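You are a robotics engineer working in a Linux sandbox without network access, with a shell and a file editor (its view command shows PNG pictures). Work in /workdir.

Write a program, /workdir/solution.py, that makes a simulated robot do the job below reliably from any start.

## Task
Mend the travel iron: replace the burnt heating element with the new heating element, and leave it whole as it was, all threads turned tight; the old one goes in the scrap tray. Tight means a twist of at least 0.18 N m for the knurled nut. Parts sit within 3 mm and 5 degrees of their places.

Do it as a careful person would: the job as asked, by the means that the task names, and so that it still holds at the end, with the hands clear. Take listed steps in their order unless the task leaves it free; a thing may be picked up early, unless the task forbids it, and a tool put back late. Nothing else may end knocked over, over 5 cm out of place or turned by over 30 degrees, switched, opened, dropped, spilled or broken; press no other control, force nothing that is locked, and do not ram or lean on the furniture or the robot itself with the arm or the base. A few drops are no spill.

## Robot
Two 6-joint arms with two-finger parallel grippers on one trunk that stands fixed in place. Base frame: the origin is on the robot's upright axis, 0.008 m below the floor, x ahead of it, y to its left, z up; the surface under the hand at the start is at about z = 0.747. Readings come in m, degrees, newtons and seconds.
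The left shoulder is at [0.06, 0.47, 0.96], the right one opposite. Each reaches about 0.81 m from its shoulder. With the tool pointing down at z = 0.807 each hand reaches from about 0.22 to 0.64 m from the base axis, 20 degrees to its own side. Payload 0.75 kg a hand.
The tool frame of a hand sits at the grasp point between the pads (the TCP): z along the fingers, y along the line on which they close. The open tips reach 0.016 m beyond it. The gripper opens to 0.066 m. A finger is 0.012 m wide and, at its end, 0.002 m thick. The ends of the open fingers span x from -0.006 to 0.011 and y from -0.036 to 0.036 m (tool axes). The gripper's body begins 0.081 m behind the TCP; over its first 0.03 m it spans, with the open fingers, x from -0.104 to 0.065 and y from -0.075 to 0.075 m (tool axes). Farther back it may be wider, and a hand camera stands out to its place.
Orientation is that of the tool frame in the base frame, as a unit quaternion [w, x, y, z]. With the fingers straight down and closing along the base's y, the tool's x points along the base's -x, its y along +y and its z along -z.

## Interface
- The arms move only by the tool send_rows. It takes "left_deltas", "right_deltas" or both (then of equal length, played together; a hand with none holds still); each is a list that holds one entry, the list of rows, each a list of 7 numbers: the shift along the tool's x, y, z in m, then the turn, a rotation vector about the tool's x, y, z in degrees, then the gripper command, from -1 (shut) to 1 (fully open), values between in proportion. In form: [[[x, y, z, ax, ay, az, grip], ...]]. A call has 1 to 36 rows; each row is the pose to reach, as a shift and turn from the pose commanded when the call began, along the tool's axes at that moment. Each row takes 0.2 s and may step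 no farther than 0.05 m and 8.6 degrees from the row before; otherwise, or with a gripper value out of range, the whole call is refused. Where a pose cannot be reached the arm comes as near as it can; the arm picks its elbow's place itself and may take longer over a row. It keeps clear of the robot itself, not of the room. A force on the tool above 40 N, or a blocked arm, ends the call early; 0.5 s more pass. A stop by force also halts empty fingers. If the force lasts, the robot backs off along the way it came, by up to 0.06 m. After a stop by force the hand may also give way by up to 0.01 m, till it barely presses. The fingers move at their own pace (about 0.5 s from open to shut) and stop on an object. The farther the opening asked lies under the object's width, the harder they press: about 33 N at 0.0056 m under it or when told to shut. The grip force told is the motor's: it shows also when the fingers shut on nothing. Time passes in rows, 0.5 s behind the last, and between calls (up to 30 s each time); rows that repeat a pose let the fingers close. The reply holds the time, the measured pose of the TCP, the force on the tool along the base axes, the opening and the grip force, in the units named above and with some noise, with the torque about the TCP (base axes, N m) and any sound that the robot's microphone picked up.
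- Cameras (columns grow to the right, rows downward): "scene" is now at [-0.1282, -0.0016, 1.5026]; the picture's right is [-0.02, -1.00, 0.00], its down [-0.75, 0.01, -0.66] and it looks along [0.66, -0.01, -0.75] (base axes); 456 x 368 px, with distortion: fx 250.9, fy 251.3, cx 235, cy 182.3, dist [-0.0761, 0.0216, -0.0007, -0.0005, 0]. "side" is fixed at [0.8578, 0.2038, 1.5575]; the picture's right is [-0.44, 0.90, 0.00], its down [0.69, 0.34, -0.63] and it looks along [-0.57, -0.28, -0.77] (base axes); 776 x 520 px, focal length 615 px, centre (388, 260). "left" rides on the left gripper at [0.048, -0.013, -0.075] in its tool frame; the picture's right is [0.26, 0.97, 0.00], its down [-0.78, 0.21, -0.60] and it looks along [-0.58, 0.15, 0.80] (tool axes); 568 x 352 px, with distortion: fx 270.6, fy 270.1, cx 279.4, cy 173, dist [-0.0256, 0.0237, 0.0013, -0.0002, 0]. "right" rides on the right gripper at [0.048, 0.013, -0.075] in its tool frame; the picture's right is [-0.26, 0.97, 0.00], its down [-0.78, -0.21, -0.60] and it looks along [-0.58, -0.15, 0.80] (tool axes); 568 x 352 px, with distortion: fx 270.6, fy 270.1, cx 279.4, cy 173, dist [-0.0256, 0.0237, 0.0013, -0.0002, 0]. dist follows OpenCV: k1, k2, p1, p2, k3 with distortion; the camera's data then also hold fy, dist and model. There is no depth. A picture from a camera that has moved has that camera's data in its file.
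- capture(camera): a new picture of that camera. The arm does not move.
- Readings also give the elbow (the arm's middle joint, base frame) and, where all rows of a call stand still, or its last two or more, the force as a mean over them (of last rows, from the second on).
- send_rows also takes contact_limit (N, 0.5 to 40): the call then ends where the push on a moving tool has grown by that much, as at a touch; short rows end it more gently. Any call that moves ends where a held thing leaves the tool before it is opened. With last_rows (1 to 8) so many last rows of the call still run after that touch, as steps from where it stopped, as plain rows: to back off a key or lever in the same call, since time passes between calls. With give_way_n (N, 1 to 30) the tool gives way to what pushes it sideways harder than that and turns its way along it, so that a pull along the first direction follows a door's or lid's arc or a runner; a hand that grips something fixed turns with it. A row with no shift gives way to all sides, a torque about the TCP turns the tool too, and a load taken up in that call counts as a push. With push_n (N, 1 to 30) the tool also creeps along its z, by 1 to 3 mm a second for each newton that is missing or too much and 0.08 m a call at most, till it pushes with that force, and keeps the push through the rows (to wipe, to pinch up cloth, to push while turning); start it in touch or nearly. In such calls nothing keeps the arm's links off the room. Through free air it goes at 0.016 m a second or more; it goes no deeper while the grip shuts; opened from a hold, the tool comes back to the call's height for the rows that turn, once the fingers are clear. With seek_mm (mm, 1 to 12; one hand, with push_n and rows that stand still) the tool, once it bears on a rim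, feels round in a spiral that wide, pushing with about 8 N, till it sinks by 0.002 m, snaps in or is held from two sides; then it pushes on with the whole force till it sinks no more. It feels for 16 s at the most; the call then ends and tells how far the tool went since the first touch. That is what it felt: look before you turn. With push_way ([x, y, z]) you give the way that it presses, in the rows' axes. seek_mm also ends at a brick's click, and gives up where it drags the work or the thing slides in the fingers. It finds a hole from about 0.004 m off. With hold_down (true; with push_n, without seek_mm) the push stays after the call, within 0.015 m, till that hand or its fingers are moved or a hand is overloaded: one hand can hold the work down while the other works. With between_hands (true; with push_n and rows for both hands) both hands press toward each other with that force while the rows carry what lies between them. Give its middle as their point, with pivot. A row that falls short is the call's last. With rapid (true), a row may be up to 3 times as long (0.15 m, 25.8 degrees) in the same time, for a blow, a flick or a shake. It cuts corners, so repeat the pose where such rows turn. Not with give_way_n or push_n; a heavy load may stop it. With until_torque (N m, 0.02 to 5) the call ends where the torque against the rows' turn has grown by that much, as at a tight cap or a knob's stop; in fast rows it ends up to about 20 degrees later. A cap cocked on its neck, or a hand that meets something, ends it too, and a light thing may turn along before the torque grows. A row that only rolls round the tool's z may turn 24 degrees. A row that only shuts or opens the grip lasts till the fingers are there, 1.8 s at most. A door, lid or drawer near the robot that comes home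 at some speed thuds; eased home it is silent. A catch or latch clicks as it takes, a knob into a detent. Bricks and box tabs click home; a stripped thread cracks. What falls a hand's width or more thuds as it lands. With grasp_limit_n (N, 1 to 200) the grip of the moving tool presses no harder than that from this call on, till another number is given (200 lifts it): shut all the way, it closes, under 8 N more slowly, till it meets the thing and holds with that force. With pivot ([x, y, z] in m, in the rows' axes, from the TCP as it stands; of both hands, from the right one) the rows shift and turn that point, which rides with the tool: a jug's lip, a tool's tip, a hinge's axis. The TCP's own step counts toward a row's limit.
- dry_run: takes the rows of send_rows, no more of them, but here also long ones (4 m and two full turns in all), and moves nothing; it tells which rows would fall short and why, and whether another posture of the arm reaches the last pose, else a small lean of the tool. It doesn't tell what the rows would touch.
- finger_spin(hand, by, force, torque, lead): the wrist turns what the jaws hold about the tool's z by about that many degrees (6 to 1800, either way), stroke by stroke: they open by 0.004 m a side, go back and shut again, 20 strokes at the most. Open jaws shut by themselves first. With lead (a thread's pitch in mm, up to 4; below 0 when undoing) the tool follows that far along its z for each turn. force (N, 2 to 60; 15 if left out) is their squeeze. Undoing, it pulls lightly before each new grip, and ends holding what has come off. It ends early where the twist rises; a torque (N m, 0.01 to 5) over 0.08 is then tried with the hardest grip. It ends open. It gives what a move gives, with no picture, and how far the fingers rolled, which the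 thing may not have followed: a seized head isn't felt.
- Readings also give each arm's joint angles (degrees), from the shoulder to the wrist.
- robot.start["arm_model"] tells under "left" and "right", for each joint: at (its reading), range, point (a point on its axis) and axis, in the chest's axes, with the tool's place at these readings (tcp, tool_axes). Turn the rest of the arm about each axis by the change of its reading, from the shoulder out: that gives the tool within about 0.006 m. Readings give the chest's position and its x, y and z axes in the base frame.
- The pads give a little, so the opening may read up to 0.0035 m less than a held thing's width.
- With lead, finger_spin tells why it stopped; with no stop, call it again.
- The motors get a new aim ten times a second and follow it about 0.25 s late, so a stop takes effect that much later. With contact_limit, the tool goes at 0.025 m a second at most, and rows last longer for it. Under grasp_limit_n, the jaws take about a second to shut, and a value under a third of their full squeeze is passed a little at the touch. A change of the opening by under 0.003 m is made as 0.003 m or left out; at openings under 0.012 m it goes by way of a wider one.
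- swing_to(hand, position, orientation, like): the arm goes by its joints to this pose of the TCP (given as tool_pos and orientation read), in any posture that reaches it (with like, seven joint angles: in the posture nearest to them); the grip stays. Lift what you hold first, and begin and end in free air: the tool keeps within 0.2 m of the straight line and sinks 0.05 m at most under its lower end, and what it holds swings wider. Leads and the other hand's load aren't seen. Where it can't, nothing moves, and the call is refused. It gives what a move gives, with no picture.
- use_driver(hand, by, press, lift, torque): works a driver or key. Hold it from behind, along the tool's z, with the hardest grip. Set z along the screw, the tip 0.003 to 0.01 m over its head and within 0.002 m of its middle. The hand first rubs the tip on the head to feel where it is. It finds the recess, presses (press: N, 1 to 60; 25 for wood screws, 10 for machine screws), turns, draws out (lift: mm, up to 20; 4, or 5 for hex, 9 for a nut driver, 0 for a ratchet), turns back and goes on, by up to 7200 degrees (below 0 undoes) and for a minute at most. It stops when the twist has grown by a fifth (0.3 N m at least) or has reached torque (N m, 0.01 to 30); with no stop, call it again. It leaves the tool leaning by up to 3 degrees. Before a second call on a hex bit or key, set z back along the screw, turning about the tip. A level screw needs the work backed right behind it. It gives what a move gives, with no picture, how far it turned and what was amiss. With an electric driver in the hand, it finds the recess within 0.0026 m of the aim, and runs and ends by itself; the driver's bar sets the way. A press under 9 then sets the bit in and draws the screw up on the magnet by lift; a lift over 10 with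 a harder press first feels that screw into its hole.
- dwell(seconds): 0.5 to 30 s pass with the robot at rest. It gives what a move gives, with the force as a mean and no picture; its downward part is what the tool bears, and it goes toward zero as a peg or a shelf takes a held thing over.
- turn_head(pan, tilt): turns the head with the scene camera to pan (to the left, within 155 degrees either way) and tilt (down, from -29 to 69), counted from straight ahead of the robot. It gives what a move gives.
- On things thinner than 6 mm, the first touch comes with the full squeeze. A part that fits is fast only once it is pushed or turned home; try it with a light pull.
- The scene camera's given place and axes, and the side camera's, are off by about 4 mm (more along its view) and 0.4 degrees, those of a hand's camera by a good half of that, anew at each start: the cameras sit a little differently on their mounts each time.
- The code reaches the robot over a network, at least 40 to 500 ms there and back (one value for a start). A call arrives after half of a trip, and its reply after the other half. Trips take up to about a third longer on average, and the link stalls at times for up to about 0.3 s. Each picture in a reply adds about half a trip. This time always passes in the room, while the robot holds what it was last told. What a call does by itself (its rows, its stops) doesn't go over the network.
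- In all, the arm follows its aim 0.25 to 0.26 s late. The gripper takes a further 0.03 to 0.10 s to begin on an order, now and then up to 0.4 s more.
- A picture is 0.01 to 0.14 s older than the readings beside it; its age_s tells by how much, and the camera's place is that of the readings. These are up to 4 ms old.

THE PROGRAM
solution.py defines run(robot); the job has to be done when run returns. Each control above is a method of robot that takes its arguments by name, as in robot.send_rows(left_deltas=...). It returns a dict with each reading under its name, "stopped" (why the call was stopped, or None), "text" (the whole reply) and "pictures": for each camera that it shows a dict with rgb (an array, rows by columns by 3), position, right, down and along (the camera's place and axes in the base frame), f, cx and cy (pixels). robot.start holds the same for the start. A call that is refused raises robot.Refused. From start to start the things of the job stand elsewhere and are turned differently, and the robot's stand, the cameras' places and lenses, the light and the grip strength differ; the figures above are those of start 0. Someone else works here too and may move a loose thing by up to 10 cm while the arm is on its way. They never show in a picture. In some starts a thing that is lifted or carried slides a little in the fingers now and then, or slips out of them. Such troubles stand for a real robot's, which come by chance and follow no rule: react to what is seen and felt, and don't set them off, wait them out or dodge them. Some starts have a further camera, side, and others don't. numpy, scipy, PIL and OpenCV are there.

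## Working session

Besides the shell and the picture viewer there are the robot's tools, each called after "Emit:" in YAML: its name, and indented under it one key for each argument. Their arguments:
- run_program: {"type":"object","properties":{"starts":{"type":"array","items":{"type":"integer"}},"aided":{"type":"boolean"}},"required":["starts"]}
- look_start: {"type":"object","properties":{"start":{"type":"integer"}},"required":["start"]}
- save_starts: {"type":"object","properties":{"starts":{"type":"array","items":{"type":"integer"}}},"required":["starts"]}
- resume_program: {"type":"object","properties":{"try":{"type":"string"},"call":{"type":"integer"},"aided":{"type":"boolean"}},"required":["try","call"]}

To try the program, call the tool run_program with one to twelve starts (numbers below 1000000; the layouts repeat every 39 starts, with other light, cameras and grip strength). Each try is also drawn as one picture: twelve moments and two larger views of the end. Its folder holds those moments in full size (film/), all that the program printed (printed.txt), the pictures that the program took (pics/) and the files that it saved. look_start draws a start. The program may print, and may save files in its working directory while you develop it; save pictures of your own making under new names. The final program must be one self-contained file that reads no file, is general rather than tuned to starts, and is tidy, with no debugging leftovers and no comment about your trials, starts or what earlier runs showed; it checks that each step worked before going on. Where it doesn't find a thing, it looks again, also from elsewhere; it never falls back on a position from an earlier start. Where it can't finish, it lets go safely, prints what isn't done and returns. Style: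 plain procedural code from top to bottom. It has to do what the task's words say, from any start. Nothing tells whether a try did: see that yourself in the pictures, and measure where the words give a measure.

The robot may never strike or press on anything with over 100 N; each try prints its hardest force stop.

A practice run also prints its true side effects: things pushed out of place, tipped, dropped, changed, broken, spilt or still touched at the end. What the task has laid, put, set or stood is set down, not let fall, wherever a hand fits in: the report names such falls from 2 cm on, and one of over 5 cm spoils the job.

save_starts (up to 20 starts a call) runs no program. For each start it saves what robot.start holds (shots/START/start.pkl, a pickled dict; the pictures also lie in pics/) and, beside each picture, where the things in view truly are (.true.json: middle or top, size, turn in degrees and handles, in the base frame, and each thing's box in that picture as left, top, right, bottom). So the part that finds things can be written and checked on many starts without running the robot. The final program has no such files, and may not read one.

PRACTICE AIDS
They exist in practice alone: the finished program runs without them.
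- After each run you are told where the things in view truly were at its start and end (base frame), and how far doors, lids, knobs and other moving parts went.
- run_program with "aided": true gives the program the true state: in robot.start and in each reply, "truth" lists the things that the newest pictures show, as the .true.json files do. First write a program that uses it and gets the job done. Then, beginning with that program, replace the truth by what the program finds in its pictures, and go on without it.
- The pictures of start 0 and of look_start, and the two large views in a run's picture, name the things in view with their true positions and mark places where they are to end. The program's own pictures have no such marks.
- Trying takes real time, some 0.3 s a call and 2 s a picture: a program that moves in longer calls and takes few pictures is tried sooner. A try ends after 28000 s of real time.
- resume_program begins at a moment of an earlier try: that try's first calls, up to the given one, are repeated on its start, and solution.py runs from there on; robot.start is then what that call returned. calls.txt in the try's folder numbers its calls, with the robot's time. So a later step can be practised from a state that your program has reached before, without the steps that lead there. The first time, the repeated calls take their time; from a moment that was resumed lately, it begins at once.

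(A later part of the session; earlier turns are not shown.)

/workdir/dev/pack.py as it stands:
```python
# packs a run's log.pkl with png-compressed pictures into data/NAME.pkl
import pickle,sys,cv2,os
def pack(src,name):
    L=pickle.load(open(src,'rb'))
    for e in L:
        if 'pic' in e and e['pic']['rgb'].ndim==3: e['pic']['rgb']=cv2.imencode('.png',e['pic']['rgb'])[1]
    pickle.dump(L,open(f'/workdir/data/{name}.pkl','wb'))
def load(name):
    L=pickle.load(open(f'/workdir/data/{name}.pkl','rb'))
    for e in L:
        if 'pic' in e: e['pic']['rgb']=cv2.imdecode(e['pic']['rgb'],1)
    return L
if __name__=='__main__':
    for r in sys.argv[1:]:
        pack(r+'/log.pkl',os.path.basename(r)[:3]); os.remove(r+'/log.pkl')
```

```bash
cd /workdir && cat src/g_planning.py src/h_handling.py
```

```text
# ---------------------------------------------------------------- planning

DOWN = turn("y", 180)
LOWEST, HIGHEST = np.array([[-60, -60, 28, -140, 14, -166], [110, 67.5, 165, 140, 120, 166]])
# Balls that cover the open hand: x, y, z and radius in the tool's frame.
HAND = np.array([(0, 35, 4, 8), (0, -35, 4, 8), (0, 42, -20, 16), (0, -42, -20, 16), (0, 50, -55, 26),
                 (0, -50, -55, 26), (48, 0, -85, 25), (0, 42, -112, 38), (0, -42, -112, 38), (-72, 0, -112, 36),
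                 (0, 0, -150, 45), (0, 0, -200, 50)]) / 1000
SHUT_HAND = HAND - np.outer(np.sign(HAND[:, 1]) * (HAND[:, 2] > -0.06), [0, 0.028, 0, 0])
# Where the fingertips take each part (x, z), and how wide it is there.
GRIPS = {"handle": (0.0045, 0.081, 0.025), "nut": (0, 0.0452, 0.026), "hood": (0.018, 0.0335, 0.032),
         "burnt element": (0.004, 0.0135, 0.057), "new element": (0.004, 0.0135, 0.057)}


def in_reach(arm, pose):
    joints = joints_for(arm.hand, pose) - arm.offsets
    return bool(((joints > LOWEST) & (joints < HIGHEST)).all())


def cloud(cell, name, pose):
    """Points all over a part."""
    model = MODELS[name]
    return apply(pose @ scaled(cell.size), np.vstack([model.points, model.points[model.faces].mean(1)])[::3])


def obstacles(cell, but=()):
    """What stands on the table, as points to look up."""
    carried = [arm.held for arm in cell.arms]
    return cKDTree(np.vstack([cell.clutter] + [cloud(cell, name, pose) for name, pose in cell.poses.items()
                                               if name not in but and name not in carried]))


def room_for_hand(cell, things, pose, hand=HAND):
    """The hand's least distance from the things, the table and the robot's shoulder beam."""
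    balls, radius = apply(pose, hand[:, :3]), hand[:, 3]
    beam = np.maximum(balls[:, 0] - 0.175, balls[:, 2] - 0.835)
    table = np.where(radius > 0.01, balls[:, 2] - cell.table, 1)
    return (np.min([things.query(balls)[0], beam, table], 0) - radius).min()


def travel(cell, arm, pose):
    """Go to the pose, as high over the things as the hand and its load need."""
    start, things = tool_at(arm.hand, arm.goal + arm.offsets), obstacles(cell)
    load = cloud(cell, arm.held, arm.hold)[::3] if arm.held else HAND[:2, :3] + [0, 0, 0.012]
    for level in np.arange(min(start[2, 3], pose[2, 3]), cell.table + 0.4, 0.015):
        ends = [raised(end, max(0, level - end[2, 3])) for end in (start, pose)]
        if level > cell.table + 0.2 or all(
                min(room_for_hand(cell, things, step), things.query(apply(step, load))[0].min(),
                    apply(step, load)[:, 2].min() - cell.table) > 0.022
                for step in between(arm.hand, *ends, np.linspace(0, 1, 25))):
            return glide(arm, *ends, pose)


def go_home(cell, arm):
    travel(cell, arm, MIRROR[arm.hand] @ shift(0.3, -0.58, 1.03) @ turn("z", -25) @ DOWN @ MIRROR[arm.hand])


def vantage(cell, arm, point, distance, roll, aside=False):
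    """A pose from which the hand's camera sees the point, between the fingers or beside its load.

    The last joint is as near to roll as can be.
    """
    ray = np.array([0.62 if arm.hand == "left" else -0.62, -0.33, 1] if aside else [0, -0.1, 1])
    seen = apply(arm.mount, ray / length(ray) * distance)
    outward = turn("z", bearing(point - apply(MIRROR[arm.hand], SHOULDER)))
    things, choices = obstacles(cell), []
    for lean in range(0, 60, 10):
        for spin in range(0, 360, 15):
            pose = shift(*point) @ outward @ turn("y", -lean) @ turn("z", spin) @ DOWN @ shift(*-seen)
            if in_reach(arm, pose) and room_for_hand(cell, things, pose) > 0.022:
                choices.append((abs(joints_for(arm.hand, pose)[5] - roll) + 3 * lean, pose))
    if not choices and distance < 0.45:
        return vantage(cell, arm, point, distance + 0.03, roll, aside)
    if not choices:
        raise Trouble(f"the {arm.hand} hand can't get a view of {point.round(2)}")
    return min(choices, key=lambda choice: choice[0])[1]


def grasps(cell, name):
    """Poses of the tool in the part's frame, the most upright first."""
    x, z, _ = np.array(GRIPS[name]) * cell.size
    return [shift(x, 0, z + abs(lean) / 12000) @ turn("y", lean) @ turn("z", spin) @ DOWN @ shift(0, 0, -0.016)
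            for lean in ((0,) if name == "nut" else (0, 12, -12, 24, -24))
            for spin in range(0, 360, 30 if name == "nut" else 180)]


def can_work(cell, arm, things, pose):
    return (in_reach(arm, pose) and in_reach(arm, raised(pose, 0.07))
            and room_for_hand(cell, things, pose) > 0.006)


def choose_grasp(cell, arm, name, *places):
    """A grasp that works with the part at all of these places, or None."""
    things = obstacles(cell, but=cell.stack + [name])
    good = [grasp for grasp in grasps(cell, name) if all(can_work(cell, arm, things, place @ grasp) for place in places)]

    def strain(grasp):
        joints = np.array([joints_for(arm.hand, place @ grasp) for place in places])
        return tilt_of(grasp @ DOWN) + np.abs(joints[:, 5]).max() / 20 + max(0, 55 - joints[:, 2].min())

    return min(good, key=strain, default=None)


def free_places(cell, name, near):
    """Poses in which the part would lie on bare table, clear of all else, the nearest first."""
    own = cloud(cell, name, np.eye(4))
    foot = shift(-MIDDLES[name][0] * cell.size, 0, -MODELS[name].points[:, 2].min() * cell.size)
    parts = cKDTree(np.vstack([cloud(cell, *part) for part in cell.poses.items() if part[0] != name])[:, :2])
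    spots = cell.bare[np.argsort(length(cell.bare - near[:2]))]
    for margin in (0.055, 0.04, 0.025):
        for spot in spots[parts.query(spots)[0] > margin]:
            for yaw in range(0, 360, 20):
                place = shift(*spot, cell.table) @ turn("z", yaw) @ foot
                ground = apply(place, own[::4])[:, :2]
                if cell.taken.query(ground)[0].min() > margin / 2 and parts.query(ground)[0].min() > margin:
                    yield place


# ---------------------------------------------------------------- handling

IN_HAND = np.array([0.003, 0.003, 0.003, 4, 4, 4])


def see_load(cell, arm):
    """Take a picture and find how the held part sits in the fingers. Gives the view."""
    view, name = hand_view(arm), arm.held
    poses, share = fit(cell, view, {name: where(arm) @ arm.hold}, IN_HAND, WIDE)
    if share < CONVINCING:
        raise Trouble(f"the {name} is not where it should be in the hand")
    arm.hold, cell.poses[name] = inverse(where(arm)) @ poses[name], poses[name]
    view.blinds.append((MODELS[name], inverse(view.pose) @ poses[name] @ scaled(cell.size)))
    return view


def locate(cell, arm, name, spread=LEVEL, blurs=WIDE):
    """Find a part with the hand's camera, from where the hand is. The iron is found as a whole."""
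    view = see_load(cell, arm) if arm.held else hand_view(arm)
    group = {part: cell.poses[part] for part in (cell.stack if name in cell.stack else [name])}
    poses, share = fit(cell, view, group, spread, blurs)
    if share < CONVINCING:
        raise Trouble(f"the {name} is not where it was")
    cell.poses.update(poses)
    return view


def calibrate(cell):
    """Look at the iron from several sides with each hand, to learn the arms' errors and the iron's size."""
    sightings = []
    for arm in cell.arms[::-1]:
        views = []
        for distance, roll in ((0.3, 0), (0.22, -130), (0.3, -60), (0.22, 130), (0.2, 20)):
            travel(cell, arm, vantage(cell, arm, middle_of(cell, "nut"), distance, roll))
            views.append(locate(cell, arm, "sole", LOOSE))
            sightings.append((arm, arm.joints, inverse(views[-1].pose) @ cell.poses["sole"]))
        fit_mount(arm, views)
        if arm is not cell.arms[0]:
            go_home(cell, arm)
    fit_offsets(cell, sightings)


def take_hold(cell, arm, name, grasp):
    """Close the fingers on a part whose place is known."""
    def tool(height):
        return cell.poses[name] @ shift(0, 0, height) @ grasp

    width = GRIPS[name][2] * cell.size
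    arm.grip = min(width + 0.02, WIDEST) if name == "nut" else WIDEST
    travel(cell, arm, tool(0.05))
    locate(cell, arm, name, LOOSE / 3 if name == "new element" else LEVEL)
    trim = home_in(arm, tool(0.018), 0.001)
    glide(arm, nudged(tool(0), trim), pace=0.004)
    LOG('at grasp', gap(where(arm), tool(0)) * MM)
    set_grip(arm, 0)
    LOG('gripped', gap(where(arm), tool(0)) * MM, 'width', width)
    if not -0.007 < arm.opening - width < 0.004:
        raise Trouble(f"the fingers missed the {name}")
    arm.held, arm.hold = name, inverse(where(arm)) @ cell.poses[name]


def lift(cell, arm, height):
    glide(arm, raised(where(arm), height), pace=0.005)
    if arm.held in cell.stack:
        cell.stack.remove(arm.held)
    see_load(cell, arm)


def let_go(cell, arm):
    name, arm.held = arm.held, None
    cell.poses[name] = where(arm) @ arm.hold
    set_grip(arm, min(arm.opening + 0.022, WIDEST))
    glide(arm, raised(where(arm), 0.05), pace=0.008)


def set_down(cell, arm, place):
    travel(cell, arm, raised(place, 0.02) @ inverse(arm.hold))
    see_load(cell, arm)
    glide(arm, *[raised(place, height) @ inverse(arm.hold) for height in (0.015, -0.003)], pace=0.004)
    LOG('set down', gap(where(arm) @ arm.hold, place) * MM)
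    let_go(cell, arm)


def park(cell, arm):
    things, iron = obstacles(cell), cell.poses["sole"][:3, 3]
    for place in free_places(cell, arm.held, iron + apply(MIRROR[arm.hand], [0, -0.15, 0])):
        if can_work(cell, arm, things, place @ inverse(arm.hold)):
            return set_down(cell, arm, place)
    raise Trouble(f"there is no room to put the {arm.held} down")


def choose_hold_down(cell, worker, helper):
    """A grasp on the handle and a pose for the other hand to press on the hood, in the iron's frame."""
    iron, things, choices = cell.poses["sole"], obstacles(cell, but=("sole", "hood", "burnt element")), []
    outward = bearing(iron[:3, 3] - apply(MIRROR[helper.hand], SHOULDER))
    pulls = [grasp for grasp in grasps(cell, "handle") if can_work(cell, worker, obstacles(cell, cell.stack), iron @ grasp)]
    for x, y, penalty in ((0.083, 0, 0), (0, 0.03, 0), (0, -0.03, 0), (-0.06, 0.028, 10), (-0.06, -0.028, 10)):
        spot = shift(*apply(iron, np.array([x, y, 0.031]) * cell.size))
        for veer in (0, 20, -20, 40, -40):
            for lean in (35, 45, 55, 62):
                for spin in (0, 90, 180, 270):
                    pose = spot @ turn("z", outward + veer) @ turn("y", -lean) @ turn("z", spin) @ DOWN @ shift(0, 0, -0.016)
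                    if not in_reach(helper, pose) or room_for_hand(cell, things, pose, SHUT_HAND) < 0.005:
                        continue
                    for grasp in pulls:
                        apart = (length(apply(pose, SHUT_HAND[:, :3]) - apply(iron @ grasp, HAND[:, :3])[:, None])
                                 - SHUT_HAND[:, 3] - HAND[:, 3:]).min()
                        joints = joints_for(helper.hand, pose)
                        strain = (penalty + abs(veer) / 4 + lean / 3 + tilt_of(grasp @ DOWN) + max(0, 60 - joints[2])
                                  + 3000 * max(0, 0.02 - apart))
                        choices.append((strain, grasp, inverse(iron) @ pose, (x, y, veer, lean, spin, apart, joints)))
    if not choices:
        raise Trouble("the hands can't both reach the iron")
    LOG('hold down', min(choices, key=lambda choice: choice[0])[::3])
    return min(choices, key=lambda choice: choice[0])[1:3]


def pull_handle(cell):
    worker, helper = cell.arms
    grasp, press = choose_hold_down(cell, worker, helper)
    take_hold(cell, worker, "handle", grasp)
    spot = cell.poses["sole"] @ press
    ready = raised(spot @ shift(0, 0, -0.07), 0.01)
    helper.grip = 0.012
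    travel(cell, helper, ready)
    glide(helper, raised(spot, 0.01), spot, pace=0.006)
    LOG('helper', gap(where(helper), spot) * MM)
    glide(helper, spot, push=20)
    LOG('helper', gap(where(helper), spot) * MM)
    start = where(worker)
    for pull in range(4, 36, 3):
        glide(worker, raised(start, 0.003), push=-pull)
        LOG('pull', pull, gap(start, where(worker)) * MM)
        if "pop" in worker.heard or gap(start, where(worker))[2] > 0.006:
            break
    glide(worker, raised(start, 0.03), pace=0.004)
    glide(helper, raised(spot, 0.01))
    glide(helper, ready)
    go_home(cell, helper)
    lift(cell, worker, 0.01)


def roll(arm, angle, pace=20, **options):
    """Turn the last joint alone. Tells whether that was stopped."""
    count = int(abs(angle) / pace) + 1
    stopped = send(arm, [[0, 0, 0, 0, 0, angle * (i + 1) / count] for i in range(count)], **options)
    change = np.eye(6)[5] * angle * MIRROR[arm.hand][1, 1]
    arm.aim, arm.goal = arm.aim + change, arm.goal + change
    if stopped:
        rest_here(arm)
    return stopped


def over_stud(cell, arm, height, spin):
    """The tool's pose for a nut that high above its seat, spin degrees clockwise from the wrist's middle."""
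    pose = cell.poses["sole"] @ shift(0, 0, height) @ grasps(cell, "nut")[0]
    return pose @ turn("z", spin - joints_for(arm.hand, pose)[5] * MIRROR[arm.hand][1, 1])


def undo_nut(cell):
    arm = cell.arms[0]
    arm.grip = WIDEST
    travel(cell, arm, vantage(cell, arm, middle_of(cell, "nut"), 0.19, 150 * MIRROR[arm.hand][1, 1]))
    locate(cell, arm, "sole")
    arm.grip = 0.044
    travel(cell, arm, over_stud(cell, arm, 0.03, 150))
    for stroke in range(8):
        locate(cell, arm, "sole", blurs=CLOSE)
        height = min(stroke * 0.00083, 0.005)
        trim = home_in(arm, over_stud(cell, arm, height, 150), 0.0007)
        set_grip(arm, 0)
        roll(arm, -300)
        start = where(arm)
        TRUE('nut', 'sole')
        if stroke > 3:
            glide(arm, raised(start, 0.004), push=-2)
            LOG('try', gap(start, where(arm)) * MM)
            if gap(start, where(arm))[2] > 0.003:
                break
        set_grip(arm, 0.044)
        glide(arm, raised(start, 0.02))
        roll(arm, 300)
        cell.poses["nut"] = raised(cell.poses["sole"], height + 0.0008)
    arm.held, arm.hold = "nut", inverse(grasps(cell, "nut")[0])
    lift(cell, arm, 0.025)


def fetch(cell, arm, name, *places):
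    arm.grip = WIDEST
    grasp = choose_grasp(cell, arm, name, cell.poses[name], *places)
    roll = joints_for(arm.hand, cell.poses[name] @ grasp)[5]
    travel(cell, arm, vantage(cell, arm, middle_of(cell, name), 0.2, roll))
    locate(cell, arm, name, LOOSE if name == "new element" else LEVEL)
    grasp = choose_grasp(cell, arm, name, cell.poses[name], *places)
    take_hold(cell, arm, name, grasp)
    lift(cell, arm, 0.06 if name in cell.stack else 0.03)


ENTRY = {"new element": 0.045, "hood": 0.029, "nut": 0.015, "handle": 0.0135}


def mount(cell, arm):
    name = arm.held
    entry = ENTRY[name] * cell.size

    def tool(height):
        return cell.poses["sole"] @ shift(0, 0, height) @ inverse(arm.hold)

    def seen():
        return to_step(inverse(cell.poses["sole"]) @ where(arm) @ arm.hold) * MM

    travel(cell, arm, vantage(cell, arm, middle_of(cell, "sole"), 0.22, joints_for(arm.hand, tool(0))[5], aside=True))
    locate(cell, arm, "sole")
    if name == "nut":
        arm.hold = arm.hold @ turn("z", -150 - joints_for(arm.hand, tool(0))[5] * MIRROR[arm.hand][1, 1])
    travel(cell, arm, tool(entry + 0.015))
    see_load(cell, arm)
    trim = home_in(arm, tool(entry + 0.004), 0.0006)
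    TRUE(name, 'sole')
    for height in np.arange(entry - 0.005, -0.008, -0.006):
        glide(arm, nudged(tool(height), trim), pace=0.002)
        LOG('down to', round(height * 1e3), seen())
        if seen()[2] > height * 1e3 + 8:
            break
    TRUE(name, 'sole')
    hand_view(arm)
    if name == "handle":
        for push in range(5, 36, 5):
            glide(arm, nudged(tool(0), trim), push=push)
            LOG('push', push, seen())
        glide(arm, where(arm))
    if name == "nut":
        for stroke in range(9):
            for i in range(2):
                stopped = roll(arm, 150, 8, until_torque=0.3)
                TRUE(name, 'sole')
                if stopped:
                    break
            if stopped:
                break
            set_grip(arm, 0.044)
            roll(arm, -300)
            home_in(arm, over_stud(cell, arm, max(0, 0.004 - stroke * 0.0008), -150), 0.0007)
            set_grip(arm, 0)
    let_go(cell, arm)
    cell.stack.append(name)
    cell.poses[name] = cell.poses["sole"]
    TRUE(name, 'sole')


def run(robot):
    cell = Record(robot=robot, arms=[], poses={}, size=1.0, table=0.74,
                  stack=["sole", "burnt element", "hood", "nut", "handle"])
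    for hand in HANDS:
        arm = Record(robot=robot, hand=hand, offsets=np.zeros(6), grip=WIDEST, held=None)
        note(arm, robot.start)
        arm.mount = arm.stated_mount = inverse(where(arm)) @ make_view(robot.start["pictures"][hand]).pose
        rest_here(arm)
        cell.arms.append(arm)
    survey(cell)
    for arm in cell.arms:
        go_home(cell, arm)
    left, right = cell.arms
    if cell.poses["sole"][1, 3] < 0:
        cell.arms.reverse()
    worker, helper = cell.arms
    calibrate(cell)
    pull_handle(cell)
    TRUE('handle', 'sole')
    park(cell, worker)
    undo_nut(cell)
    park(cell, worker)
    fetch(cell, worker, "hood")
    park(cell, worker)
    fetch(cell, worker, "burnt element")
    for spin in (0, 180):
        place = cell.tray @ turn("z", spin) @ shift(-0.012, 0, -0.012)
        if in_reach(worker, place @ inverse(worker.hold)):
            set_down(cell, worker, place)
            break
    go_home(cell, worker)
    fetch(cell, right, "new element", cell.poses["sole"])
    mount(cell, right)
    go_home(cell, right)
    for name in ("hood", "nut", "handle"):
        fetch(cell, worker, name, cell.poses["sole"])
        mount(cell, worker)
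    go_home(cell, worker)
```

```bash
cd /workdir && cat dev/aided.py dev/trace.py dev/lib.py dev/build.py; ls runs/018_start17; tail -60 runs/018_start17/trace.txt | cut -c1-220
```

```text
def survey(cell):
    T={t['name']:t for t in cell.robot.capture(camera='scene')['truth']}
    if 'sole' not in cell.poses:
        for n,names,c in(('travel iron sole plate',cell.stack,'sole'),('new heating element',['new element'],'new element')):
            for m in names: cell.poses[m]=shift(*T[n]['centre'])@turn('z',T[n]['yaw'])@shift(*-MIDDLES[c])
    g=np.mgrid[.2:.75:.015,-.7:.7:.015].reshape(2,-1).T; h=np.where(g[:,0]<.27,-.01,0)
    for n in T:
        if 'tray' in n or 'tub' in n:
            t=T[n]; l=apply(inverse(shift(*t['centre'])@turn('z',t['yaw'])),np.c_[g,g[:,0]])
            h[(np.abs(l[:,:2])<np.array(t['size'][:2])/2).all(1)]=.1 if 'tub' in n else .001
    cell.bare=g[h==0]; cell.taken=cKDTree(g[h!=0]); cell.clutter=np.c_[g,cell.table+h][h>0]
    t=T['scrap tray']; cell.tray=shift(*t['centre'][:2],cell.table+.003)@turn('z',t['yaw'])
import pickle as _pk, time as _tm
np.set_printoptions(precision=1,suppress=True,linewidth=200)
_T=dict(pics=[],n=0,last=None,truth=None,f=open('trace.txt','w'))
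def LOG(*a): print(_T['n'],*a,file=_T['f'],flush=True)
MM=np.array([1e3,1e3,1e3,1,1,1])
def TRUE(*names):
    for t in _T['truth'] or []:
        if any(n.split()[0] in t['name'] for n in names): LOG('  true',t['name'][-14:],t['centre'],t['yaw'],t['tilt'],t['foot_top_z'])
class _Robot:
    def __init__(s,r): s.r=r; s.start=r.start; s.Refused=r.Refused
    def __getattr__(s,n):
        def f(**kw):
            _T['n']+=1; r=getattr(s.r,n)(**kw); _T['truth']=r.get('truth')
            if n=='capture':
                p=dict(r['pictures'][kw['camera']]); p['rgb']=cv2.imencode('.png',p['rgb'])[1]
                _T['pics'].append(dict(pic=p,cam=kw['camera'],n=_T['n'],truth=r.get('truth'),fits=[]))
            elif n!='dry_run':
                h=kw.get('hand') or ('left' if 'left_deltas' in kw else 'right')
                LOG('   .',n[:5],h[0],'t%.0f'%r['t'],np.array(r[h+'_tool_pos'])*1e3,'q5',r[h+'_joint angles'][6],'F',r[h+'_force'],'Mz',r[h+'_moment'][2],'op%.1f'%(r[h+'_opening']*1e3),r[h+'_finger_force'],'STOP '+r['stopped'] if r['stopped'] else '','HEARD '+r['heard'] if r.get('heard') else '')
            return r
        return f
def _wrap():
    G=globals()
    def deco(n,after):
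        o=G[n]
        def f(*a,**k):
            r=o(*a,**k); after(r,*a,**k); return r
        G[n]=f
    def a_fit(r,cell,view,poses,spread,blurs):
        n=list(poses)[0]; m=shift(*MIDDLES[n]*cell.size)
        if not _T.get('quiet'): LOG(' fit',len(_T['pics'])-1,'+'.join(poses),'%.2f'%r[1],gap(poses[n]@m,r[0][n]@m)*MM,'tilt%.1f'%tilt_of(r[0][n]))
        _T['pics'][-1]['fits'].append(dict(guess=dict(poses),poses=r[0],score=r[1],size=cell.size,camera=view.pose,spread=spread,quiet=_T.get('quiet'),blinds=[([k for k,v in {**MODELS,**FINGERS}.items() if v is m][0],p) for m,p in view.blinds]))
    deco('fit',a_fit)
    deco('home_in',lambda r,arm,pose,within:LOG(' home_in miss',gap(where(arm),pose)*MM,'trim',r*MM,'q',arm.joints))
    deco('fit_offsets',lambda r,cell,s:LOG(' calib size %.4f table %.4f'%(cell.size,cell.table),*[a.offsets for a in cell.arms]))
    def step(n):
        o=G[n]
        def f(*a,**k):
            LOG(n,*[x if isinstance(x,str) else getattr(x,'hand','') for x in a])
            try: return o(*a,**k)
            except Trouble as e: LOG('TROUBLE',n,e); raise
        G[n]=f
    for n in 'calibrate survey take_hold lift set_down park pull_handle undo_nut mount thread_on tighten_nut press_handle scrap relay recover'.split():
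        if n in G: step(n)
    o=G['run']
    def run(robot):
        t=_tm.time(); c=_tm.process_time()
        try: o(_Robot(robot))
        finally:
            LOG('END wall %.0f cpu %.0f pics %d'%(_tm.time()-t,_tm.process_time()-c,len(_T['pics']))); _pk.dump(_T['pics'],open('log.pkl','wb'))
    G['run']=run
_wrap()
import sys,glob,json,os,pickle,time
sys.path.insert(0,'/workdir/dev')
for f in sorted(glob.glob('/workdir/src/*.py')): exec(compile(open(f).read(),f,'exec'))
from pack import load
np.set_printoptions(precision=3,suppress=True,linewidth=200)
def loadlog(path):
    L=pickle.load(open(path,'rb'))
    for e in L:
        if 'pic' in e: e['pic']['rgb']=cv2.imdecode(e['pic']['rgb'],1)
    return L
def tool(r,h):
    T=shift(*r[h+'_tool_pos']); q=r[h+'_orientation']; T[:3,:3]=Rotation.from_quat([*q[1:],q[0]]).as_matrix(); return T
def draw(view,s,k=1.0,crop=None,text=''):
    H,W=view.rgb.shape[:2]; x,y,w=crop or (W/2,H/2,W); ow,oh=int(568*k),int(352*k); z=ow/w
    im=cv2.warpAffine(np.clip(view.rgb[:,:,::-1],0,255).astype(np.uint8),np.array([[z,0,ow/2-z*x],[0,z,oh/2-z*y]]),(ow,oh),flags=cv2.INTER_CUBIC)
    if s is not None:
        sup=getattr(s,'support',np.ones(len(s.pixel)))
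        for p,u in zip(s.pixel,sup):
            cv2.circle(im,tuple(np.round((z*(p-[x,y])+[ow/2,oh/2])*16).astype(int).tolist()),14,(0,255,255) if u>0.5 else(255,0,255),-1,cv2.LINE_AA,4)
    cv2.putText(im,text,(4,14),0,0.45,(255,255,255),1)
    return im
def grid(ims,n,f='/tmp/z.png'):
    ims=list(ims)
    while len(ims)%n: ims.append(ims[0]*0)
    cv2.imwrite(f,np.vstack([np.hstack(ims[i:i+n]) for i in range(0,len(ims),n)]))
NAMES={'travel iron sole plate':('sole',17,28.5,.18),'travel iron hood':('hood',17,29,.177),'knurled nut':('nut',0,48.5,.026),'travel iron handle':('handle',4.6,74.6,.128),'new heating element':('new element',11.85,18.75,.1397),'burnt heating element':('burnt element',11.85,18.75,.1397)}
def true_poses(truth,k=None):
    T={t['name']:t for t in truth}; out={}
    if k is None: so=T['travel iron sole plate']; k=(so['size'][0]+so['size'][1])/0.27
    for n,t in T.items():
        if n in NAMES:
            a,x,z,_=NAMES[n]; out[a]=shift(*t['centre'])@turn('z',t['yaw'])@shift(-x*k/1000,0,-z*k/1000)
    return out,k
import glob,sys
s=''.join(open(f).read() for f in sorted(glob.glob('/workdir/src/*.py')))
for f in sys.argv[1:]: s+='\n'+open(f).read()
open('/workdir/solution.py','w').write(s.rstrip()+'\n')
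compile(s,'solution.py','exec'); print(len(s.splitlines()),'lines')
calls.txt
film
film.png
log.pkl
pics
printed.txt
solution.py
trace.txt
110    . send_ l t299 [327.9  78.1 807. ] q5 147.3 F [6.6, -8.8, -9.5] Mz 0.06 op23.8 33.6  
110 try [-0.5  0.8 -0.3  0.2  0.2  0.1]
111    . send_ l t300 [327.7  78.3 810.7] q5 147.3 F [2.9, -4.1, -5.3] Mz -0.05 op43.7 0.0  
112    . send_ l t301 [327.6  78.  826.1] q5 147.3 F [0.1, -0.7, -5.3] Mz 0.01 op43.7 0.1  
113    . send_ l t306 [329.   76.2 830. ] q5 -152.4 F [4.3, -5.5, -4.4] Mz 0.06 op43.7 0.0  
114  fit 20 sole+burnt element+hood+nut 0.55 [-0.4  0.1 -0.1  0.4  0.1 -0.3] tilt0.2
115    . send_ l t308 [330.3  79.6 810.1] q5 -152.0 F [0.1, -1.1, 4.1] Mz 0.02 op43.7 0.1  
116    . send_ l t310 [329.   78.4 808.8] q5 -151.8 F [-1.1, 1.7, 3.0] Mz -0.01 op43.7 0.1  
117    . send_ l t311 [330.   77.7 808.9] q5 -152.2 F [0.0, 0.2, 3.2] Mz 0.02 op43.7 0.1  
118    . send_ l t313 [329.3  78.3 807.6] q5 -152.0 F [1.9, -1.5, 3.6] Mz -0.02 op43.7 0.0  
119    . send_ l t315 [328.7  80.6 805.5] q5 -151.9 F [-2.0, 2.6, 2.3] Mz -0.05 op43.7 0.0  
120    . send_ l t317 [329.2  78.7 808.6] q5 -152.0 F [-2.2, 3.5, 2.1] Mz 0.0 op43.7 0.1  
120  home_in miss [ 0.3  0.3 -0.5  0.2  0.2  0.2] trim [-0.3  0.2 -1.2  0.   0.  -0.1] q [  55.9   35.7   86.6   -1.2   58.3 -152. ]
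121    . send_ l t319 [328.5  79.4 807. ] q5 -152.0 F [1.1, -1.0, 2.9] Mz 0.02 op24.9 33.1  
122    . send_ l t323 [328.7  78.9 807.9] q5 147.1 F [-0.4, 0.5, 8.5] Mz -0.07 op24.9 32.5  
122   true ron sole plate [0.33, 0.06, 0.773] -77.0 0 [0.744, 0.802]
122   true knurled nut [0.327, 0.076, 0.8] 4.0 0 [0.794, 0.807]
123    . send_ l t324 [328.7  78.7 810.7] q5 147.3 F [3.1, -4.3, -4.7] Mz 0.06 op24.9 33.1  
123 try [-0.  -0.2  2.8  0.2 -0.1 -0.2]
124    . send_ l t326 [328.7  77.9 812.6] q5 146.6 F [1.4, -1.2, -5.3] Mz 0.0 op44.0 0.0  
125    . send_ l t327 [328.4  78.9 827.7] q5 147.1 F [0.6, -0.1, -5.4] Mz -0.03 op44.0 0.1  
126    . send_ l t331 [328.9  78.6 829.5] q5 -152.6 F [3.8, -5.1, -3.9] Mz 0.0 op44.0 0.0  
127  fit 21 sole+burnt element+hood+nut 0.57 [ 0.5 -0.3  0.2  0.  -0.  -0. ] tilt0.2
128    . send_ l t333 [330.4  78.5 812.3] q5 -151.9 F [0.6, -0.6, 2.8] Mz -0.03 op44.0 0.1  
129    . send_ l t335 [329.4  78.7 807.4] q5 -152.0 F [-2.4, 3.3, 2.7] Mz -0.03 op44.0 0.1  
129  home_in miss [ 0.5 -0.1  1.8 -0.1 -0.3  0. ] trim [-0.4  0.1 -2.6  0.3  0.3 -0.1] q [  55.8   36.2   86.    -0.9   59.  -152.1]
130    . send_ l t336 [329.3  78.9 807.1] q5 -152.0 F [-5.0, 6.5, 3.2] Mz -0.02 op23.2 33.1  
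131    . send_ l t340 [328.8  77.9 807.1] q5 147.2 F [-2.4, 3.4, 4.7] Mz -0.01 op23.2 33.0  
131   true ron sole plate [0.331, 0.059, 0.773] -77.0 0 [0.744, 0.802]
131   true knurled nut [0.327, 0.076, 0.8] -61.0 1 [0.794, 0.807]
132    . send_ l t342 [328.7  78.2 810.1] q5 147.3 F [4.4, -6.5, -7.2] Mz 0.0 op23.2 32.9  
132 try [-0.1  0.3  3.  -0.   0.   0.1]
132 lift  left 
133    . send_ l t344 [328.   78.5 833.2] q5 147.2 F [0.8, -0.8, -6.9] Mz -0.02 op23.2 33.1  
134  fit 22 nut 0.61 [-0.4  1.3  2.8  0.5  3.4 -0.1] tilt3.8
134 park  left
134 set_down  left 
135    . send_ l t350 [396.5 283.9 853.7] q5 47.0 F [8.6, -4.3, -2.6] Mz -0.03 op23.2 32.9  
136    . send_ l t355 [418.8 349.2 780.6] q5 10.6 F [1.1, -1.6, 3.3] Mz -0.08 op23.2 32.9  
137  fit 23 nut 0.65 [-0.1 -0.1  0.3  0.5  0.8  0.4] tilt0.6
138    . send_ l t358 [418.6 349.8 760.8] q5 9.0 F [-2.7, 0.5, 15.2] Mz -0.05 op23.2 33.1  
138 set down [-0.3  0.7 -2.3  0.2  0.2  0. ]
139    . send_ l t360 [418.1 340.7 761.7] q5 9.6 F [-0.2, -3.9, 13.7] Mz 0.1 op44.5 0.1  
140    . send_ l t362 [419.1 342.4 811.3] q5 10.9 F [2.8, -0.2, -5.9] Mz 0.02 op45.4 0.0  
141    . send_ l t367 [306.3 103.4 867. ] q5 -16.8 F [-5.3, 7.7, 0.5] Mz 0.05 op66.1 0.2  
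142  fit 24 sole+burnt element+hood 0.67 [-1.1  0.5 -0.9  0.6  0.4  0.2] tilt0.6
142 take_hold  left hood 
143    . send_ l t370 [333.8  60.1 842.6] q5 -23.5 F [-5.8, 9.5, 0.5] Mz -0.03 op66.1 0.1  
144  fit 25 sole+burnt element+hood 0.78 [ 0.3  0.7  0.1 -0.1 -0.1 -0.1] tilt0.4
145    . send_ l t372 [333.8  61.4 810.8] q5 -23.9 F [0.8, -1.2, 3.4] Mz 0.03 op66.1 0.1  
145  home_in miss [-0.5  0.3 -1.1  0.1  0.2  0.1] trim [0. 0. 0. 0. 0. 0.] q [ 56.7  38.8  80.4  -1.3  62.2 -23.8]
146    . send_ l t374 [333.2  62.5 792. ] q5 -23.8 F [0.7, -1.9, 3.2] Mz 0.02 op66.1 0.1  
146 at grasp [-0.1 -0.7 -0.3  0.1  0.1  0.1]
147    . send_ l t376 [333.4  62.5 791.9] q5 -23.8 F [0.6, -2.6, 3.3] Mz -0.01 op31.6 33.3  
147 gripped [-0.3 -0.7 -0.2  0.1  0.3  0.1] width 0.03229716907819211
147 lift  left 
148    . send_ l t380 [334.8  63.5 852.3] q5 -24.3 F [-3.5, 5.6, -0.8] Mz 0.02 op0.0 26.0 STOP stopped in row 14 (left hand): the held thing left the tool; the commanded pose is now the measured one 
149    . swing l t381 [334.6  63.7 852.2] q5 -24.3 F [-1.3, 1.2, -0.5] Mz -0.02 op0.0 25.5  
149 TROUBLE lift the left arm was stopped: stopped in row 14 (left hand): the held thing left the tool; the commanded pose is now the measured one
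149 END wall 332 cpu 6 pics 26
```

View /workdir/runs/018_start17/film.png

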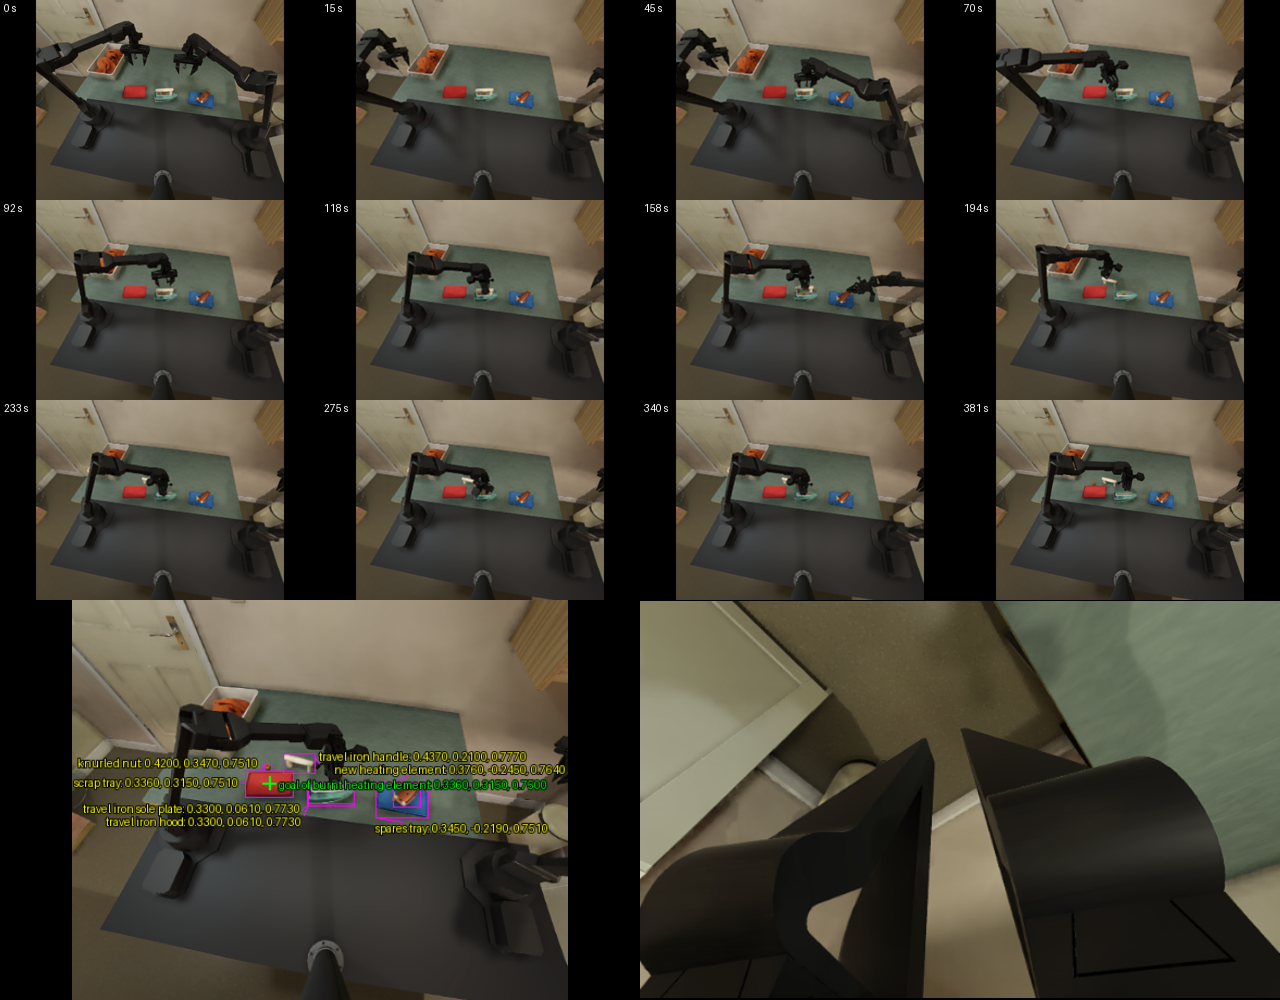

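```bash
cd /workdir && head -110 runs/018_start17/trace.txt | cut -c1-200; cat runs/018_start17/printed.txt | tail -20; ls runs/018_start17/pics | wc -l; ls runs/018_start17/film
```

```text
1    . swing l t1 [ 347.2  232.  1049.9] q5 39.5 F [1.3, -0.3, 0.2] Mz 0.0 op66.1 0.1  
2    . swing r t2 [ 348.7  -47.9 1016.6] q5 55.4 F [-6.0, -6.8, -4.5] Mz -0.03 op66.1 0.1  
2 survey 
4    . send_ l t9 [ 299.3  579.  1028.6] q5 0.1 F [-4.7, -2.5, -1.9] Mz 0.01 op66.1 0.3  
5    . send_ r t15 [ 301.5 -555.5 1029.1] q5 4.4 F [-5.3, 2.0, -3.2] Mz -0.01 op66.1 0.2  
6    . send_ r t17 [ 298.5 -580.2 1030.4] q5 0.2 F [-4.6, 3.5, -1.6] Mz -0.02 op66.1 0.0  
6 calibrate 
7    . send_ r t23 [260.3  -5.7 976. ] q5 2.8 F [-4.1, -12.7, -3.2] Mz 0.0 op66.1 0.1  
8  fit 1 sole+burnt element+hood+nut+handle 0.66 [ 8.2  1.5 -0.8 -0.8 -1.6  0. ] tilt1.8
9    . send_ r t30 [373.5  40.  914.1] q5 -112.3 F [-8.7, -12.3, -1.0] Mz 0.0 op66.1 0.1  
10    . send_ r t33 [387.8  46.5 906.7] q5 -126.3 F [-10.7, -14.7, -2.5] Mz -0.05 op66.1 0.0  
11  fit 2 sole+burnt element+hood+nut+handle 0.66 [-7.8 -1.2 -1.6 -0.1  1.   0.3] tilt1.0
12    . send_ r t38 [361.2 -25.6 972.1] q5 -68.1 F [2.8, 5.4, -1.8] Mz -0.01 op66.1 0.1  
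13  fit 3 sole+burnt element+hood+nut+handle 0.59 [ 3.5  1.3 -1.9  0.2 -0.6 -0.2] tilt1.4
14    . send_ r t45 [301.9  61.9 924.4] q5 45.2 F [-2.3, -7.3, 0.2] Mz 0.01 op66.1 0.0  
15    . send_ r t50 [274.  100.8 902.7] q5 96.2 F [-6.4, -15.6, -1.0] Mz 0.04 op66.1 0.1  
16  fit 4 sole+burnt element+hood+nut+handle 0.60 [ 2.  -3.2  5.1 -0.2 -0.2  0.2] tilt1.6
17    . send_ r t56 [286.1  41.8 889.8] q5 17.8 F [8.3, 18.5, -1.7] Mz 0.03 op66.1 0.0  
18  fit 5 sole+burnt element+hood+nut+handle 0.67 [ 0.5  3.1 -1.8  0.   0.1 -0. ] tilt1.5
19    . send_ r t63 [ 300.2 -577.7 1029.5] q5 0.2 F [-4.9, 3.1, -3.9] Mz 0.0 op66.1 0.1  
20    . send_ r t64 [ 300.2 -577.7 1029.5] q5 0.2 F [-4.5, 2.8, -3.8] Mz 0.0 op66.1 0.1  
21    . send_ l t70 [251.8 145.9 973.4] q5 4.1 F [-3.5, 6.7, -1.0] Mz 0.05 op66.1 0.1  
22  fit 6 sole+burnt element+hood+nut+handle 0.60 [-5.1  0.5 -1.8  2.3  0.8 -4.3] tilt1.6
23    . send_ l t77 [380.1 101.  907.9] q5 -119.0 F [-7.1, 8.7, -1.9] Mz 0.02 op66.1 0.1  
24    . send_ l t79 [390.3  97.2 904.4] q5 -127.4 F [-8.0, 9.0, -2.3] Mz 0.02 op66.1 0.0  
25  fit 7 sole+burnt element+hood+nut+handle 0.68 [-3.2  6.1  0.7 -0.   0.3 -0. ] tilt1.5
26    . send_ l t84 [317.2 187.6 973.3] q5 -52.6 F [7.1, -9.2, 1.2] Mz -0.02 op66.1 0.1  
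27  fit 8 sole+burnt element+hood+nut+handle 0.62 [-2.3 -3.1 -2.   0.3 -0.1 -0.1] tilt1.8
28    . send_ l t92 [312.8  70.2 924.9] q5 70.2 F [-5.2, 9.8, -1.4] Mz 0.01 op66.1 0.1  
29    . send_ l t96 [310.5  16.2 902.8] q5 125.0 F [-4.9, 9.6, 0.5] Mz -0.01 op66.1 0.0  
30  fit 9 sole+burnt element+hood+nut+handle 0.53 [ 9.9  2.2  4.4  0.2 -0.4  0.3] tilt2.1
31    . send_ l t103 [284.3 103.  889.5] q5 18.8 F [4.7, -7.3, -3.1] Mz 0.05 op66.1 0.0  
32  fit 10 sole+burnt element+hood+nut+handle 0.58 [-3.1 -4.4 -1.9 -0.6 -0.1 -0.3] tilt1.6
32  calib size 1.0093 table 0.7440 [-0.6 -0.1 -0.3  1.2 -0.7  2. ] [-0.9 -0.  -0.1  1.4 -0.   0.1]
32 pull_handle 
32 hold down (np.float64(20.0), (0.083, 0, 20, 45, 90, np.float64(0.03315720116996433), array([ 48.8,  37. , 104.8,  92.9,  23.7, 150.8])))
32 take_hold  left handle 
33    . send_ l t111 [325.9  74.8 890.1] q5 146.8 F [-5.1, 8.8, -0.7] Mz 0.03 op66.1 0.0  
34    . send_ l t113 [330.2  73.6 889.9] q5 155.9 F [-5.9, 8.4, -0.7] Mz 0.0 op66.1 0.0  
35  fit 11 sole+burnt element+hood+nut+handle 0.62 [ 1.2 -2.1  1.1 -0.3 -0.4  0.2] tilt0.5
36    . send_ l t116 [330.8  71.6 859.4] q5 156.3 F [1.6, -0.3, 3.0] Mz 0.03 op66.1 0.0  
36  home_in miss [-0.4 -0.5 -0.7  0.3  0.3 -0.1] trim [0. 0. 0. 0. 0. 0.] q [ 56.4  31.9  82.5  -1.5  65.7 156.4]
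37    . send_ l t118 [331.2  70.9 842.2] q5 156.4 F [1.3, -1.4, 3.4] Mz 0.03 op66.1 0.0  
37 at grasp [-0.8  0.1 -1.4  0.2  0.3 -0.1]
38    . send_ l t120 [330.6  71.8 839.7] q5 156.4 F [-2.6, 3.5, 4.9] Mz 0.0 op21.3 32.7  
38 gripped [-0.2 -0.7  1.1 -0.1  0.1 -0.1] width 0.02523216334233759
39    . send_ r t126 [ 312.1 -418.9  973. ] q5 46.7 F [-0.1, -1.3, 3.6] Mz 0.11 op12.0 0.0  
40    . send_ r t133 [ 331.9 -139.4  870.7] q5 124.7 F [-4.7, -3.9, 2.5] Mz 0.24 op12.0 0.0  
41    . send_ r t138 [337.4 -67.4 845.2] q5 160.1 F [-4.8, -5.0, 3.0] Mz 0.15 op12.0 0.1  
42    . send_ r t141 [343.7 -16.4 792.2] q5 150.9 F [-4.4, -6.8, 10.4] Mz 0.03 op11.5 0.0  
42 helper [-2.3 -1.6 -6.4 -0.4  0.7 -0.1]
43    . send_ r t144 [344.1 -16.3 791. ] q5 150.1 F [-6.1, -8.7, 29.3] Mz -0.11 op9.5 0.0  
43 helper [-2.7 -1.7 -5.2 -0.6  0.7 -0.1]
44    . send_ l t145 [330.7  72.5 843.7] q5 156.6 F [0.6, -1.3, -6.8] Mz 0.02 op21.3 33.7  HEARD pop
44 pull 4 [0.1 0.7 4.  0.3 0.  0.1]
45    . send_ l t147 [330.4  72.6 869.7] q5 156.4 F [0.4, 0.4, -5.2] Mz 0.0 op21.3 33.4  
46    . send_ r t150 [341.2 -19.4 792.8] q5 155.2 F [4.0, 3.5, -7.5] Mz -0.02 op12.0 0.0  
47    . send_ r t151 [335.6 -66.8 842.3] q5 158.5 F [4.4, 6.2, -5.4] Mz -0.2 op12.0 0.1  
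48    . send_ r t158 [ 325.9 -226.1  901.2] q5 98.4 F [5.2, 3.3, -3.5] Mz -0.2 op12.0 0.0  
49    . send_ r t164 [ 304.9 -503.1 1000.9] q5 21.7 F [-4.0, 2.2, -2.4] Mz -0.07 op12.0 0.0  
50    . send_ r t169 [ 299.4 -580.  1029.6] q5 0.4 F [-4.5, 3.2, -3.9] Mz -0.05 op12.0 0.1  
50 lift  left 
51    . send_ l t171 [329.9  73.2 876.6] q5 156.4 F [1.1, -1.0, -6.6] Mz -0.01 op21.3 32.9  
52  fit 12 handle 0.70 [ 1.9 -0.5  4.6 -4.8 -0.4  1.5] tilt4.7
52   true ron sole plate [0.331, 0.059, 0.773] -77.0 0 [0.744, 0.802]
52   true el iron handle [0.328, 0.072, 0.856] -77.0 0 [0.824, 0.889]
52 park  left
52 set_down  left 
53    . send_ l t178 [376.2 135.1 866.6] q5 56.1 F [9.3, -10.2, -3.7] Mz 0.03 op21.3 32.8  
54    . send_ l t184 [434.5 213.6 854.7] q5 -71.2 F [-3.3, 3.1, 0.2] Mz 0.02 op21.3 33.2  
55    . send_ l t186 [438.  217.3 811.8] q5 -75.3 F [1.0, 0.3, 2.2] Mz -0.03 op21.3 32.9  
56  fit 13 handle 0.78 [ 1.1 -0.8 -4.4 -5.3  1.6 -1.6] tilt5.6
57    . send_ l t190 [437.2 214.5 798.1] q5 -67.2 F [2.0, 0.0, 11.6] Mz 0.08 op21.3 33.0  
57 set down [-2.5  0.7 -2.2  0.3  0.5 -0.1]
58    . send_ l t191 [436. 215. 794.] q5 -67.2 F [-0.6, 0.3, 1.6] Mz -0.08 op43.4 0.1  
59    . send_ l t194 [436.4 215.4 843.3] q5 -67.3 F [1.1, -0.5, -5.1] Mz 0.01 op43.4 0.1  
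59 undo_nut 
60    . send_ l t200 [373.6  66.3 878.9] q5 -155.6 F [-6.4, 9.3, -0.7] Mz 0.03 op66.1 0.0  
61  fit 14 sole+burnt element+hood+nut 0.66 [-0.9  2.4 -1.6 -0.2 -1.1 -0.1] tilt1.5
62    . send_ l t203 [326.8  78.  832.8] q5 -151.6 F [6.9, -10.1, -2.4] Mz 0.02 op44.0 0.1  
63  fit 15 sole+burnt element+hood+nut 0.55 [ 1.3  0.   1.  -0.5  1.   0.3] tilt1.0
64    . send_ l t206 [327.7  76.8 805.3] q5 -151.6 F [-1.3, -0.1, 3.8] Mz -0.05 op44.0 0.0  
65    . send_ l t208 [329.5  78.5 803.6] q5 -152.5 F [-0.5, -0.7, 3.8] Mz -0.04 op44.0 0.0  
65  home_in miss [ 0.1 -0.3  0.2  0.6  0.1  0.2] trim [ 1.7  1.2 -1.2 -0.2  0.   0. ] q [  55.7   35.7   87.8   -0.7   56.  -152.5]
66    . send_ l t209 [329.6  78.5 803.2] q5 -152.3 F [1.3, -2.9, 6.4] Mz 0.04 op24.6 32.8  
67    . send_ l t213 [329.1  77.7 803.2] q5 146.3 F [-3.3, 3.0, 0.4] Mz -0.03 op23.2 28.9  
67   true ron sole plate [0.331, 0.06, 0.773] -77.0 0 [0.744, 0.802]
67   true knurled nut [0.327, 0.077, 0.796] -61.0 0 [0.79, 0.803]
68    . send_ l t215 [330.1  80.1 802.2] q5 147.3 F [-4.2, 5.2, 1.8] Mz 0.04 op44.2 0.0  
69    . send_ l t216 [329.9  77.7 824.1] q5 146.0 F [1.1, 0.1, -5.5] Mz 0.02 op44.2 0.1  
70    . send_ l t220 [330.   76.2 826. ] q5 -153.6 F [-0.3, -0.3, -3.7] Mz 0.0 op44.2 0.0  
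71  fit 16 sole+burnt element+hood+nut 0.61 [-0.1  1.2  0.   0.3  0.4 -0.1] tilt0.7
72    . send_ l t222 [331.4  78.1 806.1] q5 -152.2 F [1.8, -0.5, 4.1] Mz 0.03 op44.2 0.0  
73    . send_ l t224 [327.5  79.5 805.9] q5 -151.8 F [1.9, -1.1, 3.8] Mz -0.03 op44.2 0.1  
74    . send_ l t226 [329.4  79.7 803. ] q5 -152.0 F [-1.9, 2.4, 3.2] Mz -0.02 op44.2 0.1  
74  home_in miss [ 0.4 -0.4  1.9 -0.2  0.1  0.1] trim [ 0.1  0.8 -1.7  0.2  0.  -0.1] q [  55.8   36.2   87.1   -1.1   57.3 -151.9]
75    . send_ l t228 [329.4  79.7 802.8] q5 -152.0 F [-0.5, -0.1, 2.8] Mz 0.07 op24.9 33.1  
76    . send_ l t232 [328.8  78.8 803. ] q5 147.4 F [-0.7, -1.6, 3.8] Mz 0.05 op24.1 31.0  
76   true ron sole plate [0.331, 0.06, 0.773] -77.0 0 [0.744, 0.802]
76   true knurled nut [0.327, 0.077, 0.797] -118.0 0 [0.79, 0.803]
77    . send_ l t233 [330.6  80.7 802.6] q5 147.7 F [0.6, -1.4, 3.0] Mz 0.02 op44.2 0.0  
78    . send_ l t234 [331.1  79.7 823. ] q5 146.9 F [1.0, -2.5, -5.6] Mz 0.0 op44.2 0.1  
79    . send_ l t238 [330.   77.5 825.2] q5 -152.3 F [5.7, -9.1, -4.9] Mz 0.02 op44.2 0.1  
80  fit 17 sole+burnt element+hood+nut 0.61 [-0.   0.2  0.1 -0.1  0.   0. ] tilt0.8
81    . send_ l t241 [329.8  80.3 807. ] q5 -151.8 F [1.0, -1.1, 4.0] Mz -0.06 op44.2 0.1  
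82    . send_ l t242 [329.6  78.1 805.6] q5 -152.5 F [0.7, -0.9, 3.3] Mz -0.01 op44.2 0.1  
83    . send_ l t244 [332.   79.7 805.6] q5 -151.6 F [0.5, 0.7, 3.4] Mz 0.04 op44.2 0.0  
84    . send_ l t246 [330.1  78.7 804.1] q5 -152.6 F [1.0, -0.6, 1.8] Mz -0.05 op44.2 0.0  
85    . send_ l t248 [330.7  80.8 808.4] q5 -151.8 F [0.8, -0.7, 3.5] Mz 0.03 op44.2 0.0  
86    . send_ l t250 [328.4  79.5 805.5] q5 -152.3 F [0.3, 2.1, 4.0] Mz 0.02 op44.2 0.0  
    try: o(_Robot(robot))
         ~^^^^^^^^^^^^^^^
  File "solution.py", line 979, in run
    fetch(cell, worker, "hood")
    ~~~~~^^^^^^^^^^^^^^^^^^^^^^
  File "solution.py", line 902, in fetch
    lift(cell, arm, 0.06 if name in cell.stack else 0.03)
    ~~~~^^^^^^^^^^^^^^^^^^^^^^^^^^^^^^^^^^^^^^^^^^^^^^^^^
  File "solution.py", line 1048, in f
    try: return o(*a,**k)
                ~^^^^^^^^
  File "solution.py", line 769, in lift
    glide(arm, raised(where(arm), height), pace=0.005)
    ~~~~~^^^^^^^^^^^^^^^^^^^^^^^^^^^^^^^^^^^^^^^^^^^^^
  File "solution.py", line 492, in glide
    play(arm, aims + aims[-1:])
    ~~~~^^^^^^^^^^^^^^^^^^^^^^^
  File "solution.py", line 459, in play
    raise Trouble(f"the {arm.hand} arm was stopped: {stopped}")
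<run_path>.Trouble: the left arm was stopped: stopped in row 14 (left hand): the held thing left the tool; the commanded pose is now the measured one
60
00_0s.png
01_15s.png
02_45s.png
03_70s.png
04_92s.png
05_118s.png
06_158s.png
07_194s.png
08_233s.png
09_275s.png
10_340s.png
11_381s.png
```

```bash
cd /workdir && sed -n 145,152p runs/018_start17/calls.txt | cut -c1-200; cat > solution.py <<'E'
import numpy as np, cv2
def run(robot):
    f=open('trace.txt','w')
    for i in range(16):
        r=robot.send_rows(left_deltas=[[[0,0,-0.002,0,0,0,-1],[0,0,-0.004,0,0,0,-1]]])
        c=robot.capture(camera='left')
        print(i,r['left_tool_pos'],r['left_force'],r['left_opening'],r['stopped'],r.get('heard'),[(t['name'][-6:],t['centre'],t['tilt']) for t in c['truth'] if 'hood' in t['name'] or 'sole' in t['name']],file=f,flush=True)
E
```

```text
145 372.2 s send_rows
146 374.2 s send_rows
147 375.8 s send_rows
148 379.8 s send_rows
149 380.8 s swing_to
```

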